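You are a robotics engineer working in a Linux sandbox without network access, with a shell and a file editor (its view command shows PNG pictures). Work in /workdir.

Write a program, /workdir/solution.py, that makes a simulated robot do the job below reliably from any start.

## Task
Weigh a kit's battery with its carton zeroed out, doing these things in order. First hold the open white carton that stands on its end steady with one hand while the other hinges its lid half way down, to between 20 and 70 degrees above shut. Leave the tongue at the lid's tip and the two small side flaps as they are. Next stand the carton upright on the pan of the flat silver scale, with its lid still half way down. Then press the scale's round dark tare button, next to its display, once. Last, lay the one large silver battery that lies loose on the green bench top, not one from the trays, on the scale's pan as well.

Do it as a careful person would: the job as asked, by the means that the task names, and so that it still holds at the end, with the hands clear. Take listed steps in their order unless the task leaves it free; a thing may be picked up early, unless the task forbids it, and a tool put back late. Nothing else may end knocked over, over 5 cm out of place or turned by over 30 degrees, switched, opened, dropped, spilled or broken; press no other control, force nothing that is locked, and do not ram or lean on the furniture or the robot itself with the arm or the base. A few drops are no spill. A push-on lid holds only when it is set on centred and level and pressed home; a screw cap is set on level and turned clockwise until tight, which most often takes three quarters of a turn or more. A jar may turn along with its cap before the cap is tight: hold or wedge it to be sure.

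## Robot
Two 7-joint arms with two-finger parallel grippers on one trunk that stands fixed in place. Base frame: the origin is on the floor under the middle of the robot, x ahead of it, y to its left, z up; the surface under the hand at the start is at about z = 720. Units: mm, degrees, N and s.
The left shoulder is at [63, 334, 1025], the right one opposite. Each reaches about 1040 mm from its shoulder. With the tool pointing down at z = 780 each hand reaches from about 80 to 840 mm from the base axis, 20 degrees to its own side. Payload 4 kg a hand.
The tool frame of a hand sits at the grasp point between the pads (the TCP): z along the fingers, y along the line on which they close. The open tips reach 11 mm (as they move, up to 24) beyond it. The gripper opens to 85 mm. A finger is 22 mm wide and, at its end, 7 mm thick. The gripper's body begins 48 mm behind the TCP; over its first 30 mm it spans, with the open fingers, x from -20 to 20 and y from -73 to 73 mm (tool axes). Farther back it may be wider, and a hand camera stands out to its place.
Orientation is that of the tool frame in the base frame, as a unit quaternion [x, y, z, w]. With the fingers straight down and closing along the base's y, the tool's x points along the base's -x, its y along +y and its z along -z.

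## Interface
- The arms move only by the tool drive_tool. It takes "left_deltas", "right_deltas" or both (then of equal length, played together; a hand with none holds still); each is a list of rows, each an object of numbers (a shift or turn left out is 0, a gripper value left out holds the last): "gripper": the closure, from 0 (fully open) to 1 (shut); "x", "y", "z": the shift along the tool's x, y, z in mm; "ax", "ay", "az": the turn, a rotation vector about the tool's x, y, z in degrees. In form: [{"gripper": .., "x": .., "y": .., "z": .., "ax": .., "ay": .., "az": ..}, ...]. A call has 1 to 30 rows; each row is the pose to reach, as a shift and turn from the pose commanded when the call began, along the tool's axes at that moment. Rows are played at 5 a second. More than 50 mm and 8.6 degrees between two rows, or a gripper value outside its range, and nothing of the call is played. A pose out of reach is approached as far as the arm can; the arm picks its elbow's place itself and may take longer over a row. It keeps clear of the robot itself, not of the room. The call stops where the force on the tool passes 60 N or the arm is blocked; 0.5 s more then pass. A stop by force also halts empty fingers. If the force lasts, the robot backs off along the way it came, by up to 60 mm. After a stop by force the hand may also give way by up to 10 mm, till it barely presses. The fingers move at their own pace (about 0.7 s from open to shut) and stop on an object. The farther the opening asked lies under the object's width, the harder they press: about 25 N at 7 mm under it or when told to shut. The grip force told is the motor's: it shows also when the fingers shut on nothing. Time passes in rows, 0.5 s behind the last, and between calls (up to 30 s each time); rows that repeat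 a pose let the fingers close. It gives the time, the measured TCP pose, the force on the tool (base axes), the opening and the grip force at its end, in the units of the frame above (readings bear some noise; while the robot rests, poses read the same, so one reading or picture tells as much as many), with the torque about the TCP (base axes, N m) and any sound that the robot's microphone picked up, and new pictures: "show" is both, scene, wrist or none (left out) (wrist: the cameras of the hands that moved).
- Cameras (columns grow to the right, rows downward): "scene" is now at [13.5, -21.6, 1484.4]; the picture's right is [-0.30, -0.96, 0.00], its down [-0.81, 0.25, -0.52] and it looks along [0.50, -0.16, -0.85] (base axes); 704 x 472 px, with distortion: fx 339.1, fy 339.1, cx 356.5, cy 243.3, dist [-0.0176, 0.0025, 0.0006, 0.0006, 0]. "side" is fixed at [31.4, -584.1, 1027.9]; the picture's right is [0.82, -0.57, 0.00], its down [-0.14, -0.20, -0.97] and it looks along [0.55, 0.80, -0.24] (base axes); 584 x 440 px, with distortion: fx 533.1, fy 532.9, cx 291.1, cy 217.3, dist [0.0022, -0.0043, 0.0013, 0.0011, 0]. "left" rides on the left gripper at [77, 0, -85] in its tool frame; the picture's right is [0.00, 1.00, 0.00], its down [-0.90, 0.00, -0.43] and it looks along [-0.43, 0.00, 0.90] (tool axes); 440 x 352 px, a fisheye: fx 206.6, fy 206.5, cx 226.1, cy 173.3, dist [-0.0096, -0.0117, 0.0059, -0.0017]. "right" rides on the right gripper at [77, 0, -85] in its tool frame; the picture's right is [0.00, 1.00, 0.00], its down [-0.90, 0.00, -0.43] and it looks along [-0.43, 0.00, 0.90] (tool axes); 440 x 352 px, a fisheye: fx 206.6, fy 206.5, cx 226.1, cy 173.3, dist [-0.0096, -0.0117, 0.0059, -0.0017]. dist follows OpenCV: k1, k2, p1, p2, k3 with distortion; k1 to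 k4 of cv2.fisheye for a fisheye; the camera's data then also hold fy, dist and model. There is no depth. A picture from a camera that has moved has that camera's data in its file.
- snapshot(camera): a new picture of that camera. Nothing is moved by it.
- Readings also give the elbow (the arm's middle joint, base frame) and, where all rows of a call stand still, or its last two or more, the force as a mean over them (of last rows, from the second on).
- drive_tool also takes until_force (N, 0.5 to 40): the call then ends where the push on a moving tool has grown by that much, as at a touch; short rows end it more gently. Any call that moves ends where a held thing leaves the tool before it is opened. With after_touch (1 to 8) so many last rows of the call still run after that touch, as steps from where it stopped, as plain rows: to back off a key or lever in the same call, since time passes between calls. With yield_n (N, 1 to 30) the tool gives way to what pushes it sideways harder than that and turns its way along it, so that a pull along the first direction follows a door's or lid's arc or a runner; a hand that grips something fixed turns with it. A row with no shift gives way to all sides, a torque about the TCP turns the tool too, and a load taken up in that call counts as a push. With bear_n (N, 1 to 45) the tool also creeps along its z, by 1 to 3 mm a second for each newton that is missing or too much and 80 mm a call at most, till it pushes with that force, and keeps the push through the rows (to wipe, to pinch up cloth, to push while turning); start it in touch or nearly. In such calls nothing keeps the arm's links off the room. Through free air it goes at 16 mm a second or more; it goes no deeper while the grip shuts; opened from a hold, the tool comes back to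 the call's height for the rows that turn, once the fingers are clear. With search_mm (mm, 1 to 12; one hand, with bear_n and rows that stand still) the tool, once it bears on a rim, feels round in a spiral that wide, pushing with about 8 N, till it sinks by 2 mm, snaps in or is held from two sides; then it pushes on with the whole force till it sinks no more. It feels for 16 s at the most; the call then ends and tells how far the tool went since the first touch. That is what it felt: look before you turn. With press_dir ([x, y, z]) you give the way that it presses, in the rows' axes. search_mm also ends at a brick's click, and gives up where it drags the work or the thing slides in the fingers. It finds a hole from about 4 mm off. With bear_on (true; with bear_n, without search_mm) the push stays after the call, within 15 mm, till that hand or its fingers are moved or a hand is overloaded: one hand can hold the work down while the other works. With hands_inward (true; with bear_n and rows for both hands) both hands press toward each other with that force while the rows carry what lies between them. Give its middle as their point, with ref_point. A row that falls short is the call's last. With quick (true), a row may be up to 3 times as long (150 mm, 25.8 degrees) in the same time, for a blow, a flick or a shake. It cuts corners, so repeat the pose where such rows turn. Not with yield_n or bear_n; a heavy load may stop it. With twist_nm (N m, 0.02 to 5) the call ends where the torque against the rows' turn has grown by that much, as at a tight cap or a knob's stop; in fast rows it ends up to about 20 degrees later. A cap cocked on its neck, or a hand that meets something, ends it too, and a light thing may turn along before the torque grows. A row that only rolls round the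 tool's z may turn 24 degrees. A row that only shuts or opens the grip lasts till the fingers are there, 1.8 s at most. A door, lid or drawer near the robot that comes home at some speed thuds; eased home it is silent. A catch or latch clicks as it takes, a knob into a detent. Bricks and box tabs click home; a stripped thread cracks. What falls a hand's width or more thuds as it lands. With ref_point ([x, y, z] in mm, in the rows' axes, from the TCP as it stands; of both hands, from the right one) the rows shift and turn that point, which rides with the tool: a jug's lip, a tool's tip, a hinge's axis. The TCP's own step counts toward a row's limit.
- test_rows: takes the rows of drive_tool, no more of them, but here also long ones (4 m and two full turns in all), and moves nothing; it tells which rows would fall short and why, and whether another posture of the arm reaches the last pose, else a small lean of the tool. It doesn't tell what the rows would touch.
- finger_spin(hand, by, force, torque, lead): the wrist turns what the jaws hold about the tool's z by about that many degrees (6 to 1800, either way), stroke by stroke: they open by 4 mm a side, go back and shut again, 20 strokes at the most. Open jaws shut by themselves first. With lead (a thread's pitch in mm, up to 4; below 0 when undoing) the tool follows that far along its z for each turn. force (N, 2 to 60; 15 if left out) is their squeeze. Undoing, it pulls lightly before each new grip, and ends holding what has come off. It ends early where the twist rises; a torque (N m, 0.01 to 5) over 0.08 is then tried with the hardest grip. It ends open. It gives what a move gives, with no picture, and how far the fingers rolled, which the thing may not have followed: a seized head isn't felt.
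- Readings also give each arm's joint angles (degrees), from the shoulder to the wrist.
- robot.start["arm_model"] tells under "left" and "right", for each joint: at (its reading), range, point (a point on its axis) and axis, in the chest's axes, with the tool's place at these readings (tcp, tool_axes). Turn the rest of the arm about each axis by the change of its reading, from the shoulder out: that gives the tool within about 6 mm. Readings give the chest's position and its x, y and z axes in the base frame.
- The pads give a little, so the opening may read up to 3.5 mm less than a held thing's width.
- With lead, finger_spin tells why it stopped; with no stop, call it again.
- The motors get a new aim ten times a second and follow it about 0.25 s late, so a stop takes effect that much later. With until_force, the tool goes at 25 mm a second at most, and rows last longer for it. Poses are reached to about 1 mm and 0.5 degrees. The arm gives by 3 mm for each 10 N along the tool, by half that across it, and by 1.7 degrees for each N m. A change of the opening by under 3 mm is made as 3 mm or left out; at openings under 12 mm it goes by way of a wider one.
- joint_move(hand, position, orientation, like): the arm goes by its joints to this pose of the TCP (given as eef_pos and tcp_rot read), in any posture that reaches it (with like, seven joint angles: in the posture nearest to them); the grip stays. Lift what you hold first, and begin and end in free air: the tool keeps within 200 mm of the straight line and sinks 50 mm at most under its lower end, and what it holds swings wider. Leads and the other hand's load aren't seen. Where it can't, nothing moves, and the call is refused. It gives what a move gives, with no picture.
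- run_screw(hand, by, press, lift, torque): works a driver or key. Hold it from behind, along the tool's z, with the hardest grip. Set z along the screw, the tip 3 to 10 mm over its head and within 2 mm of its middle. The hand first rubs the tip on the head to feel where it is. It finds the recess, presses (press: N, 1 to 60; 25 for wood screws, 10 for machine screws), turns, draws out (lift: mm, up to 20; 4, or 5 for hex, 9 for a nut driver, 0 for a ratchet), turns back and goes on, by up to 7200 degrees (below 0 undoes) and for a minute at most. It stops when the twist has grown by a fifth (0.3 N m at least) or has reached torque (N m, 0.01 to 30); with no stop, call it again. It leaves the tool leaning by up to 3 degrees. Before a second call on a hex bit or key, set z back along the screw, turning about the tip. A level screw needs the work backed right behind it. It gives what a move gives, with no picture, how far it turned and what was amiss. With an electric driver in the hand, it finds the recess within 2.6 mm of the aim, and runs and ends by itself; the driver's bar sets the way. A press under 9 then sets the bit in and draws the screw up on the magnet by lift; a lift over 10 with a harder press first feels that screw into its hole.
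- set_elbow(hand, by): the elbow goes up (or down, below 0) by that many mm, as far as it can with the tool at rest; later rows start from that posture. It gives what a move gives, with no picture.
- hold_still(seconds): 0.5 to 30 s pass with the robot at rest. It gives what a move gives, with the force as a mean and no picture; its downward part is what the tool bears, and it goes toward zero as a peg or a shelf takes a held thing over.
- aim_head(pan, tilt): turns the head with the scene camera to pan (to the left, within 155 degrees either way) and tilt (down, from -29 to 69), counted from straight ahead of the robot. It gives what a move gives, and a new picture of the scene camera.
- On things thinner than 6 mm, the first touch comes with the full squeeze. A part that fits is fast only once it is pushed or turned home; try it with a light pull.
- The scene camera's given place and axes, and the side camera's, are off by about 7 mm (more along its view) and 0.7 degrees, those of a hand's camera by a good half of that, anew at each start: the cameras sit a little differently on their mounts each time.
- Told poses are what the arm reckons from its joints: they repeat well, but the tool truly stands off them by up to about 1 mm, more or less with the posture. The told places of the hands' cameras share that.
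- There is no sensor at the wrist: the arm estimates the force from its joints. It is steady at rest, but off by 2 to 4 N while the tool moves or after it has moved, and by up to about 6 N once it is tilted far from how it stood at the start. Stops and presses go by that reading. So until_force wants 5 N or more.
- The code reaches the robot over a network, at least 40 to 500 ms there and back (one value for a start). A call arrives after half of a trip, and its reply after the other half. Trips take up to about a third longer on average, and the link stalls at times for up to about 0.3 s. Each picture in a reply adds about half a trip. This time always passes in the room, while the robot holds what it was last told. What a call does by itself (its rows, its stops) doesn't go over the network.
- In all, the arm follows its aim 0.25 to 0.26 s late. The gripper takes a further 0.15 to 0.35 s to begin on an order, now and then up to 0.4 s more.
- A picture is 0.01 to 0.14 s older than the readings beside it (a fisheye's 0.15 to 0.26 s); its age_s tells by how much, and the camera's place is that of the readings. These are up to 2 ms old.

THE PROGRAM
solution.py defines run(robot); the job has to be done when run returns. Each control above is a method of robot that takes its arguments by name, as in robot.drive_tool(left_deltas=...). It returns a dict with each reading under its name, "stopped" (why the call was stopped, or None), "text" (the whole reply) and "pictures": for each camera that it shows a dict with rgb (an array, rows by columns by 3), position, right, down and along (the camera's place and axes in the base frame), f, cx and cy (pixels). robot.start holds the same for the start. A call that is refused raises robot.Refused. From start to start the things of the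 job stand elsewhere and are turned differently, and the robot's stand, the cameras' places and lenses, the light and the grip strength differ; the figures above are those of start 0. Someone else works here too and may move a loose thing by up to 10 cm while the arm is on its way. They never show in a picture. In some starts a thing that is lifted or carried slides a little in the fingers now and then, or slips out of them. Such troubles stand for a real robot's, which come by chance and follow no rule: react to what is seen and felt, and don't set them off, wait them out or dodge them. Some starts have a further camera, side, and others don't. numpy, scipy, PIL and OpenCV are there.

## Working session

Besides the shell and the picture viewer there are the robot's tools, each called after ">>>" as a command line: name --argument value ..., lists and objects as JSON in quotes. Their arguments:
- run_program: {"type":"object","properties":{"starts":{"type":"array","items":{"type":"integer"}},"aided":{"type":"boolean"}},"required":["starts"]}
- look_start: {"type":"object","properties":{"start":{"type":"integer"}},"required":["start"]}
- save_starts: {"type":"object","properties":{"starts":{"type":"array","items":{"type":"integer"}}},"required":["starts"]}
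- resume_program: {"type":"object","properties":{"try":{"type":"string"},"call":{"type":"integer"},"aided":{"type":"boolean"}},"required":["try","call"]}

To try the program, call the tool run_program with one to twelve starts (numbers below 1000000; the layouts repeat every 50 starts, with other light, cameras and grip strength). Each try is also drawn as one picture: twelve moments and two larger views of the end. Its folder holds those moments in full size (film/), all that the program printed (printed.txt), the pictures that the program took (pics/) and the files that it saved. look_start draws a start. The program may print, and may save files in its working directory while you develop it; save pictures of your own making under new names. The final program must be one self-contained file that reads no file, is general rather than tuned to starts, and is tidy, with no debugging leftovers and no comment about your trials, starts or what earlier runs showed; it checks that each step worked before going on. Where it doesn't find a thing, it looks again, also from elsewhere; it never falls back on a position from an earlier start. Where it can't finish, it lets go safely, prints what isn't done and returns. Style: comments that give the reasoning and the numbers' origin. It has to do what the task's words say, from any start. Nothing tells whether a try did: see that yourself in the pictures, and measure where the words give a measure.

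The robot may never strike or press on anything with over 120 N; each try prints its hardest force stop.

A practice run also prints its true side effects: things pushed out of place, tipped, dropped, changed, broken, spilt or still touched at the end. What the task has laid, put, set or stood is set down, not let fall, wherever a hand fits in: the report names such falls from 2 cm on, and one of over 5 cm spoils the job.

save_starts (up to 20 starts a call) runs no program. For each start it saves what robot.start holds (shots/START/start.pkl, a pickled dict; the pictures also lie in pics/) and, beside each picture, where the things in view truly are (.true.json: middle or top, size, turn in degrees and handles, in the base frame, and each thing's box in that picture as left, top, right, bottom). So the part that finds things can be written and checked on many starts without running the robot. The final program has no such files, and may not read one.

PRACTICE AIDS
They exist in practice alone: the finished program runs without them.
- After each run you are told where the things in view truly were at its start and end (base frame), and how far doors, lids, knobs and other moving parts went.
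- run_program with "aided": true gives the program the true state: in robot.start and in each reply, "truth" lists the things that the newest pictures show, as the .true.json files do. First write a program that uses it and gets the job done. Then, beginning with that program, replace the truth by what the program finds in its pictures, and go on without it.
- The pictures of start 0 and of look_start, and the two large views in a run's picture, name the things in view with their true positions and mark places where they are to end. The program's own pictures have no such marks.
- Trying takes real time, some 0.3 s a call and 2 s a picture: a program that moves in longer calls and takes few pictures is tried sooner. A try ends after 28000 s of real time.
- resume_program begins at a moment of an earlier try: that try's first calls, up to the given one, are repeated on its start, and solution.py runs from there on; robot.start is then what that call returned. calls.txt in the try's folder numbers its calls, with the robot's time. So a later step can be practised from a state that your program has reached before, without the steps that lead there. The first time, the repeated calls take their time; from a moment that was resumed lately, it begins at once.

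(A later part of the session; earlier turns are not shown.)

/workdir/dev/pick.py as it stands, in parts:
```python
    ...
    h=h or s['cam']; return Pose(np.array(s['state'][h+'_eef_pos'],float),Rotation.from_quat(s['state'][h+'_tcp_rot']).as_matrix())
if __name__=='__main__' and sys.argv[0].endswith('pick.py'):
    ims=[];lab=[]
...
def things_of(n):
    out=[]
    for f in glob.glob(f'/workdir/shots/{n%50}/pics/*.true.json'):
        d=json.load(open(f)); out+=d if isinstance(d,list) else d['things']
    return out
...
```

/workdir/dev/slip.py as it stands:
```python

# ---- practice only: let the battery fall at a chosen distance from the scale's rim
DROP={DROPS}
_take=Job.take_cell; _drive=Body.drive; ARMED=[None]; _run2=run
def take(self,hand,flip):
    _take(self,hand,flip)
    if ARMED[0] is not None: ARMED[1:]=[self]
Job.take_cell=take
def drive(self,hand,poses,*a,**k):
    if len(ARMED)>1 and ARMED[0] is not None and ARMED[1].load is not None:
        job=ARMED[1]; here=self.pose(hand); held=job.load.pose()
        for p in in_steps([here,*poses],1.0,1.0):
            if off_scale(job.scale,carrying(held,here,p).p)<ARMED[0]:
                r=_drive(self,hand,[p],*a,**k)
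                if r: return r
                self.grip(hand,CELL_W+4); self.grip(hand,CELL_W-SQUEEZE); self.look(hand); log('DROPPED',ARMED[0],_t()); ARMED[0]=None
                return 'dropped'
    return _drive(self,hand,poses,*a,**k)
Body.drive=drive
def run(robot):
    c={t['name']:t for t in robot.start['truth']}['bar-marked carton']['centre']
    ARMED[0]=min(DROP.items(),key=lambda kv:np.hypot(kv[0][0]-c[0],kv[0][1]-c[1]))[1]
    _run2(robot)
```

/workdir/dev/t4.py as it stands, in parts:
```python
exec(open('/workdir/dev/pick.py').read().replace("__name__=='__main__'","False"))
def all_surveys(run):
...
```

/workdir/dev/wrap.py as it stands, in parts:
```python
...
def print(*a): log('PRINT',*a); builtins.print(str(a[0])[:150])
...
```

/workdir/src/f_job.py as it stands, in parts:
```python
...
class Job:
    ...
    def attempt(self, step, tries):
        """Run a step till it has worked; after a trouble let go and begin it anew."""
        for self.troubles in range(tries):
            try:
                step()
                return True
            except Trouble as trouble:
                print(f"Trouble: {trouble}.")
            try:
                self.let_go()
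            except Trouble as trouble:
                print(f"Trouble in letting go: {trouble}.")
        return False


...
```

```bash
cd /workdir && for r in runs/01[4-8]_*; do echo "$r: $(grep -h Trouble $r/printed.txt | sed 's/Trouble: //' | cut -c1-45 | tr '\n' '|') $(grep -c 'regrip' $r/log.txt)"; done; cat > dev/t5.py <<'EOF'
exec(open('/workdir/dev/pick.py').read().replace("__name__=='__main__'","False"))
for n in range(30):
    T={t['name']:t for t in things_of(n)}
    print(n,[ (k,t.get('centre'),t.get('size')) for k,t in T.items() if 'ring' in k and 'size' in t][:1], T['bar-marked carton']['centre'])
EOF
python dev/t5.py
```

```text
runs/014_start13:  0
runs/014_start14:  0
runs/014_start15: the battery has slid in the fingers.| 0
runs/014_start16: the battery is not where it was.|the battery slipped out of the fingers.| 0
runs/014_start17:  0
runs/014_start18:  0
runs/014_start19:  0
runs/014_start20: the battery has slid in the fingers.|the battery is not where it was.| 0
runs/014_start3: the battery is not where it was.| 0
runs/014_start9:  0
runs/015_start21:  0
runs/015_start22: the battery is not where it was.| 0
runs/015_start23:  0
runs/015_start24:  0
runs/015_start25:  0
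runs/015_start26:  0
runs/015_start27: the battery slipped out of the fingers.| 0
runs/015_start28:  0
runs/015_start29:  0
runs/015_start50:  0
runs/015_start51: the battery is not where it was.|the battery slipped out of the fingers.| 2
runs/015_start52:  0
runs/016_start17: the battery is not where it was.|the battery slipped out of the fingers.|the battery has slid in the fingers.|the battery slipped out of the fingers.|the hand met something beside the battery.|the hand met something beside the battery.| 0
runs/016_start19: the battery slipped out of the fingers.|the battery is not where it was.| 0
runs/016_start21: the battery slipped out of the fingers.| 0
runs/016_start23: the battery is not where it was.|the battery slipped out of the fingers.|the battery is not where it was.|the battery is not where it was.| 0
runs/016_start24: the battery slipped out of the fingers.|the hand met something beside the battery.| 0
runs/016_start25: the battery slipped out of the fingers.| 0
runs/016_start50: the battery slipped out of the fingers.| 0
runs/016_start9: the battery slipped out of the fingers.|the battery is not where it was.| 0
runs/017_start22: the battery slipped out of the fingers.|the fingers did not close on the battery (ope|the fingers did not close on the battery (ope|the fingers did not close on the battery (ope|the fingers did not close on the battery (ope|the battery slipped out of the fingers.| 0
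runs/017_start23: the battery slipped out of the fingers.| 0
runs/017_start24: the battery slipped out of the fingers.| 0
runs/017_start26: the battery has slid in the fingers.|the battery slipped out of the fingers.| 0
runs/017_start27: the battery is not where it was.|the battery slipped out of the fingers.| 0
runs/017_start9: the battery slipped out of the fingers.| 0
runs/018_start21: the battery slipped out of the fingers.| 0
runs/018_start22: the battery slipped out of the fingers.|the battery is not where it was.| 0
runs/018_start26: the battery slipped out of the fingers.|the battery is not where it was.| 0
runs/018_start9: the battery slipped out of the fingers.| 0
0 [] [408.0, 95.0, 769.0]
1 [] [401.0, 59.0, 769.0]
2 [] [464.0, 21.0, 769.0]
3 [] [438.0, 10.0, 769.0]
4 [] [470.0, 4.0, 769.0]
5 [] [418.0, 7.0, 769.0]
6 [] [399.0, -27.0, 769.0]
7 [] [440.0, 165.0, 769.0]
8 [] [427.0, 128.0, 769.0]
9 [] [488.0, 154.0, 769.0]
10 [] [481.0, 58.0, 769.0]
11 [] [479.0, 12.0, 769.0]
12 [] [402.0, 68.0, 769.0]
13 [] [370.0, 100.0, 769.0]
14 [] [381.0, 97.0, 769.0]
15 [] [373.0, 37.0, 769.0]
16 [] [360.0, -11.0, 769.0]
17 [] [483.0, 152.0, 769.0]
18 [] [440.0, 62.0, 769.0]
19 [] [498.0, 203.0, 769.0]
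20 [] [384.0, 20.0, 769.0]
21 [] [366.0, 23.0, 769.0]
22 [] [489.0, 130.0, 769.0]
23 [] [420.0, 109.0, 769.0]
24 [] [514.0, 25.0, 769.0]
25 [] [454.0, 80.0, 769.0]
26 [] [403.0, 78.0, 769.0]
27 [] [415.0, 145.0, 769.0]
28 [] [394.0, 46.0, 769.0]
29 [] [449.0, 39.0, 769.0]
```

```bash
cd /workdir && grep -l "regrip\|carton is no longer\|carton keeps" runs/*/log.txt runs/*/printed.txt; grep -h "Trouble\|Not done" runs/00[7-9]*/printed.txt runs/01[0-3]*/printed.txt | cut -c1-100 | sort | uniq -c | sort -rn | head -30; sed -n 1,50p runs/015_start51/log.txt | cut -c1-200
```

```text
runs/009_start0/log.txt
runs/009_start11/log.txt
runs/010_start5/log.txt
runs/015_start51/log.txt
runs/009_start11/printed.txt
     27 Trouble: the battery does not lie on the pan.
     11 Trouble: the battery is not where it was.
     11 Trouble: no hand has a way to the battery.
      9 Trouble: the hand met something beside the battery.
      3 Trouble: the right arm has no posture for that place.
      3 Trouble: the carton is not where it was.
      3 Trouble: joint_move was refused: it found no way there; nothing moved.
      3 Trouble in letting go: the left hand cannot go that way: left hand would fall short: row 3, 4, 5, 6,
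      2 Trouble: the left hand cannot go that way: left hand would fall short: row 3, 4, 5, 6, 7, 8, 9, 10, 
      2 Trouble: the left hand cannot go that way.
      2 Trouble: the battery has slid in the fingers.
      1 Trouble: the right hand was stopped: stopped in row 3 (right hand): the force on the tool passed its
      1 Trouble: the right hand was stopped: stopped in row 19 (right hand): the held thing left the tool; t
      1 Trouble: the right hand cannot go that way: right hand would fall short: row 13, 14 (row 13: the arm
      1 Trouble: the left hand cannot go that way: left hand would fall short: row 3, 4, 5, 6, 7 (row 3: joi
      1 Trouble: the fingers did not close on the battery (opening 25 mm).
      1 Trouble: the carton keeps sliding in the fingers.
      1 Trouble: the carton does not stand on the pan.
      1 Trouble: the battery slipped out of the fingers.
      1 Trouble in letting go: the right hand cannot go that way: right hand would fall short: row 13, 14 (r
    1 mount_error [ 0.2 -2.2  1.9]
    4 mount_error [-1.4  1.  -4.3]
   13 find_scale #4 (601 83 720 y0 t0) 
   13 find_carton #4 (403 58 720 y63 t0) C(401 59 720 y65 t0)
   13 plan_holds [(46, 'left', 180, 34.0, 3), (113, 'left', 180, 24.0, 39), (135, 'left', 0, 24.0, 51)]
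   41 still #5 carton (400 59 720 y66 t0) 0.78 was (403 58 720 y63 t0) C(401 59 720 y65 t0)
   45 still #6 carton (402 61 720 y65 t0) 0.83 was (400 59 720 y66 t0) C(401 59 720 y65 t0)
   49 still #7 carton (402 61 720 y65 t0) 0.81 was (402 61 720 y65 t0) C(401 59 720 y65 t0)
   52 still #8 carton (401 60 720 y65 t0) 0.81 was (402 61 720 y65 t0) C(401 59 720 y65 t0)
   56 load #9 (402 60 720 y65 t0) 0.81 off [ 0.9 -0.3  1.8] -0.1 C(402 59 720 y65 t0)
   56 lid_angle #10 117.0 lid 118
   86 lid_angle #11 49.0 lid 48
   92 load #12 (402 60 720 y65 t0) 0.80 off [ 0.3 -0.6  0.2] -0.3 C(402 59 720 y65 t0)
   92 plan_stand (402 60 748 y65 t0) (421 137 748 y80 t0) (660 109 748 y95 t0)
   95 held #13 (402 60 748 y65 t0) 0.75  C(402 59 748 y65 t0) S(600 80 720 y0 t0)
   99 slid #14 (409 89 723 y72 t2) 0.70 exp (410 92 748 y72 t0) C(408 87 720 y72 t0) S(600 80 720 y0 t0)
   99 > regrip_carton
   99 > set_down (409 89 720 y72 t0)
  104    stop stopped in row 5 (left hand): the force on the tool changed by as much as w None ('left', np.float64(800.9), np.float64(2.0))
  106    stop stopped in row 3 (left hand): the force on the tool changed by as much as w None ('left', np.float64(800.7), np.float64(1.0))
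  109 < set_down
  109 still #15 carton (408 88 720 y72 t0) 0.81 was (409 89 720 y72 t0) C(409 87 720 y72 t0)
  112 still #16 carton (408 88 720 y72 t0) 0.82 was (408 88 720 y72 t0) C(409 87 720 y72 t0)
  115 load #17 (408 88 720 y72 t0) 0.82 off [ 0.4 -1.2  0.1] -0.3 C(408 88 720 y72 t0)
  115 < regrip_carton
  115 plan_stand (408 88 748 y72 t0) (421 137 748 y87 t0) (657 108 748 y102 t0)
  118 held #18 (408 88 749 y72 t0) 0.75  C(408 87 749 y72 t0) S(600 80 720 y0 t0)
  122 held #19 (417 124 748 y83 t0) 0.71  C(418 124 749 y83 t0) S(600 80 720 y0 t0)
  125 held #20 (447 135 748 y88 t1) 0.80  C(446 134 748 y88 t1) S(600 80 720 y0 t0)
  128 held #21 (470 131 748 y90 t0) 0.77  C(470 130 748 y90 t0) S(600 80 720 y0 t0)
  132 held #22 (483 129 748 y91 t0) 0.78  C(483 129 748 y91 t0) S(600 80 720 y0 t0)
  134 held #23 (496 128 749 y92 t0) 0.78  C(496 127 749 y92 t0) S(600 80 720 y0 t0)
  138 held #24 (533 123 748 y94 t0) 0.76  C(533 123 748 y94 t0) S(600 80 720 y0 t0)
  141 held #25 (570 119 748 y96 t0) 0.78  C(570 118 748 y96 t0) S(600 80 720 y0 t0)
  144 held #26 (608 114 748 y98 t0) 0.76  C(608 114 748 y98 t0) S(600 80 720 y0 t0)
  148 held #27 (644 110 748 y101 t0) 0.73  C(645 109 749 y101 t0) S(600 80 720 y0 t0)
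  150 held #28 (657 108 748 y102 t0) 0.73  C(658 107 749 y102 t0) S(600 80 720 y0 t0)
  150 find_scale #31 (599 81 720 y1 t0) S(600 80 720 y0 t0)
  150 > set_down (657 108 738 y102 t0)
  160    stop stopped in row 11 (left hand): the force on the tool changed by as much as  None ('left', np.float64(787.0), np.float64(3.0))
  162 < set_down
  164 still #32 carton (656 108 738 y100 t0) 0.67 was (657 108 738 y102 t0) C(658 107 738 y102 t0)
  164 lid_angle #33 49.0 lid 51
  178 find_scale #36 (601 83 720 y1 t0) S(600 80 720 y0 t0)
  178 find_carton #36 (659 106 738 y103 t0) C(658 107 738 y102 t0)
  178 plan_press [(3, 'left', 180.0), (5, 'right', 180.0)]
  198 still #37 scale (600 83 720 y1 t0) 0.72 was (601 83 720 y1 t0) S(600 80 720 y0 t0)
  202 still #38 scale (602 82 720 y0 t0) 0.77 was (600 83 720 y1 t0) S(600 80 720 y0 t0)
  209    stop None click ('left', np.float64(795.6), np.float64(1.0))
  211 display_picture 
```

```bash
cd /workdir && cat mk.sh && ./mk.sh && cat > dev/lint.py <<'EOF'
import ast,re,collections
s=open('/workdir/solution.py').read(); t=ast.parse(s)
loads=collections.Counter()
for n in ast.walk(t):
    if isinstance(n,ast.Name) and isinstance(n.ctx,ast.Load): loads[n.id]+=1
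    if isinstance(n,ast.Attribute) and isinstance(n.ctx,ast.Load): loads[n.attr]+=1
for n in ast.walk(t):
    if isinstance(n,(ast.FunctionDef,ast.ClassDef)) and not loads[n.name] and not n.name.startswith('__'): print('unused def',n.name)
    if isinstance(n,(ast.Import,ast.ImportFrom)):
        for a in n.names:
            if not loads[a.asname or a.name]: print('unused import',a.name)
    if isinstance(n,ast.Name) and isinstance(n.ctx,ast.Store) and not loads[n.id] and n.id!='_': print('unused name',n.id,n.lineno)
    if isinstance(n,ast.Attribute) and isinstance(n.ctx,ast.Store) and not loads[n.attr]: print('unused attr',n.attr,n.lineno)
glob={n.name for n in t.body if isinstance(n,(ast.FunctionDef,ast.ClassDef))}
for f in ast.walk(t):
    if isinstance(f,ast.FunctionDef):
        L={n.id for n in ast.walk(f) if isinstance(n,ast.Name) and isinstance(n.ctx,ast.Load)}
        S={n.id for n in ast.walk(f) if isinstance(n,ast.Name) and isinstance(n.ctx,ast.Store)}|{a.arg for a in f.args.args}
        for v in S-L-{'_','self','cls'}: print('unused local',f.name,v)
        for v in S&glob: print('shadows',f.name,v)
for i,l in enumerate(s.split('\n'),1):
    if len(l)>115: print('long',i,len(l))
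    if l!=l.rstrip(): print('trailing',i)
print(len(s.split('\n')),'lines',len(s),'chars')
EOF
python dev/lint.py
```

```text
#!/bin/sh
cd /workdir
cat src/a_head.py src/b_arm.py src/c_view.py src/d_find.py src/e_plan.py src/f_job.py > solution.py
for f in "$@"; do cat dev/$f.py >> solution.py; done
python -c "exec(open('solution.py').read())"
unused def run
unused def tilt
shadows head_error match
long 654 117
long 811 121
long 1133 120
long 1134 116
long 1153 119
long 1223 126
long 1279 120
long 1344 121
long 1357 117
long 1377 117
long 1380 126
long 1420 119
long 1537 120
long 1603 120
long 1693 118
long 1707 121
long 1737 117
long 1796 122
long 1805 116
long 1811 119
1848 lines 90235 chars
```

```bash
cd /workdir && grep -n "\.tilt" dev/wrap.py dev/slip.py | head -3; awk 'length>110 {print FILENAME":"FNR": "$0}' src/*.py
```

```text
dev/wrap.py:8:def _f(p): return '(%.0f %.0f %.0f y%.0f t%.0f)'%(*p.p,p.yaw,p.tilt) if p is not None else 'None'
src/c_view.py:93:         """The distance field, less the columns that stand in boxes (pose, half length, half width, height)."""
src/d_find.py:55:         apart, ahead = (np.abs(axis @ pixels.T - np.sum(axis * pixels, axis=1)[:, None]) for axis in (beside, along))
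src/d_find.py:62:     return [(middle[0] + i * half[0], middle[1] + j * half[1], z) for i, j in ((-1, -1), (1, -1), (1, 1), (-1, 1))]
src/d_find.py:81:                           for edge, out in ((6 - y, 0), (y - 2, 0), (y - 2, FLAP_LENGTH), (6 - y, FLAP_LENGTH))]))
src/d_find.py:114:         points = np.stack([probe.inner, probe.outer]) @ np.swapaxes(turns, 1, 2)[:, None] + places[:, None, None]
src/d_find.py:192:     match = cv2.matchTemplate(sum(map(edges, hand_views)), edges(head)[reach:-reach, reach:-reach], cv2.TM_CCORR)
src/d_find.py:194:     return np.array([*(np.array(np.unravel_index(np.argmax(match), match.shape)) - 2) / 5 - reach, 0]) * MAP_STEP
src/d_find.py:212:         beyond = np.maximum(np.abs(u * cos(yaw) + v * sin(yaw)) - half[0], np.abs(v * cos(yaw) - u * sin(yaw)) - half[1])
src/d_find.py:343:             poses = [resting(scale, spot(place - heading(yaw) * (CELL_L - CELL_TAPE) / 2, yaw)) for yaw in YAWS]
src/e_plan.py:133:             cost += plan_push(body, other(hold.hand), carton, heading(carton.yaw + hold.side), holder, lid)[0].cost
src/e_plan.py:154:     return np.array([(x, y, 0) for x in np.linspace(-length / 2, length / 2, 5) for y in (-width / 2, width / 2)])
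src/e_plan.py:168:     line = np.array([stop.world([(x * half_length, 0, 0) for x in (-1, 0, 1)]) for stop in in_steps(stops, 10.0, 10.0)])
src/e_plan.py:169:     return 0.4 * float(shortfall(np.linalg.norm(scale.local(line)[..., :2] - BUTTON_AT, axis=-1).min(), 40.0, 10.0))
src/e_plan.py:188:             stops = [spot(carton.p, carton.yaw)] + ([] if via is None else [spot(via, carton.yaw + turn / 2)]) + [goal]
src/e_plan.py:258:         cost = shortfall(inside_pan(scale, middle.world(CELL_FOOT) + shifts[:, None]), 20.0, 0.0) + shortfall(room, 28.0, 3.0)
src/e_plan.py:278:     places = np.array([(x, y, BENCH_Z + 10, 0) for x in range(280, 421, 20) for y in range(-60, 121, 20)], float)
src/e_plan.py:295:     return np.minimum(Clutter.room(field, balls) - 10.0, scale_distance(scale, balls[..., :3]) - balls[..., 3])
src/e_plan.py:314:         ways += [(cost, [cell, spot(via, cell.yaw + share * wrap(goal.yaw - cell.yaw)), spot(doorstep, goal.yaw), goal])
src/e_plan.py:379: PINCHES = [Pinch(side, CELL_W, 18.0, 18.0) for side in (0, 180)] + [Pinch(side, CELL_L, 15.5, 8.0) for side in (90, 270)]
src/e_plan.py:392:         routes = {hand: body.plan_alone(hand, [over(arm, poses[0]), *poses, *way_out(arm, poses[-1])], pinch.opening)
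src/e_plan.py:412:     start, end = tips.shifted(out * (off_scale(scale, cell.world(CELL_FOOT)).min() - 30.0)), tips.shifted(out * 25.0)
src/e_plan.py:413:     routes = {hand: body.plan_alone(hand, [over(arm, start.backed(60.0)), start.backed(60.0), start, end], 0.0)
src/e_plan.py:415:     return sorted(((route.cost, hand, route) for hand, route in routes.items() if route.cost < 100), key=lambda plan: plan[0])
src/f_job.py:38:         best = max((found for found in others if found.pose.p[2] > floor), key=lambda found: found.score, default=seen)
src/f_job.py:126:         self.carton = self.still_there("the carton", carton_shape(self.lid), self.carton, self.body.look(hand))
src/f_job.py:155:         self.body.drive(hand, [low.shifted(UP * max(8.0, self.load.pose().p[2] - goal.p[2]))], 8.0, 3.0, until_force=10)
src/f_job.py:195:         hold = next((hold for _, hold, route in plans[skip:] if self.begin(hold.hand, route, hold.opening)), None)
src/f_job.py:221:         self.load = Load(self.body, self.hold.hand, carton_shape(self.lid), CARTON_FOOT, self.carton, self.hold.opening)
src/f_job.py:231:             route, lean, slant = plan_push(self.body, pusher, self.carton, far, self.body.balls(holder), self.lid)
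src/f_job.py:241:             self.body.move(pusher, [self.body.pose(pusher).backed(60.0), way_in[0]] if met else way_back, 25.0)
src/f_job.py:276:             # After a small slide it goes on as it now hangs; after a long one the fingers are too near the lid.
src/f_job.py:311:         hand, side = next(((hand, side) for _, hand, side, route in plans if self.begin(hand, route, 0.0)), (None, 0))
src/f_job.py:325:         rows = self.body.rows(hand, [press.shifted(-UP * depth) for depth in range(-6, 11, 2)]) + [{"z": -6}, {"z": -14}]
src/f_job.py:330:         change = np.abs(display_picture(self.body.look(hand), self.scale) - display_picture(before, self.scale))
src/f_job.py:355:         hand, route = next(((hand, route) for _, hand, route in plans if self.begin(hand, route, 0.0)), (None, None))
src/f_job.py:414:         held = spot(tool.p + along * along.dot(self.cell.p - tool.p), math.degrees(math.atan2(along[1], along[0])) - flip)
src/f_job.py:423:         if off_scale(self.scale, self.cell.world(CELL_BODY)).min() < 6 and not lies_on_scale(self.cell, self.scale):
src/f_job.py:429:             free = not self.cramped and any(has_room(self.cell, flip, self.scale, self.cell_field()) for flip in FLIPS)
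```

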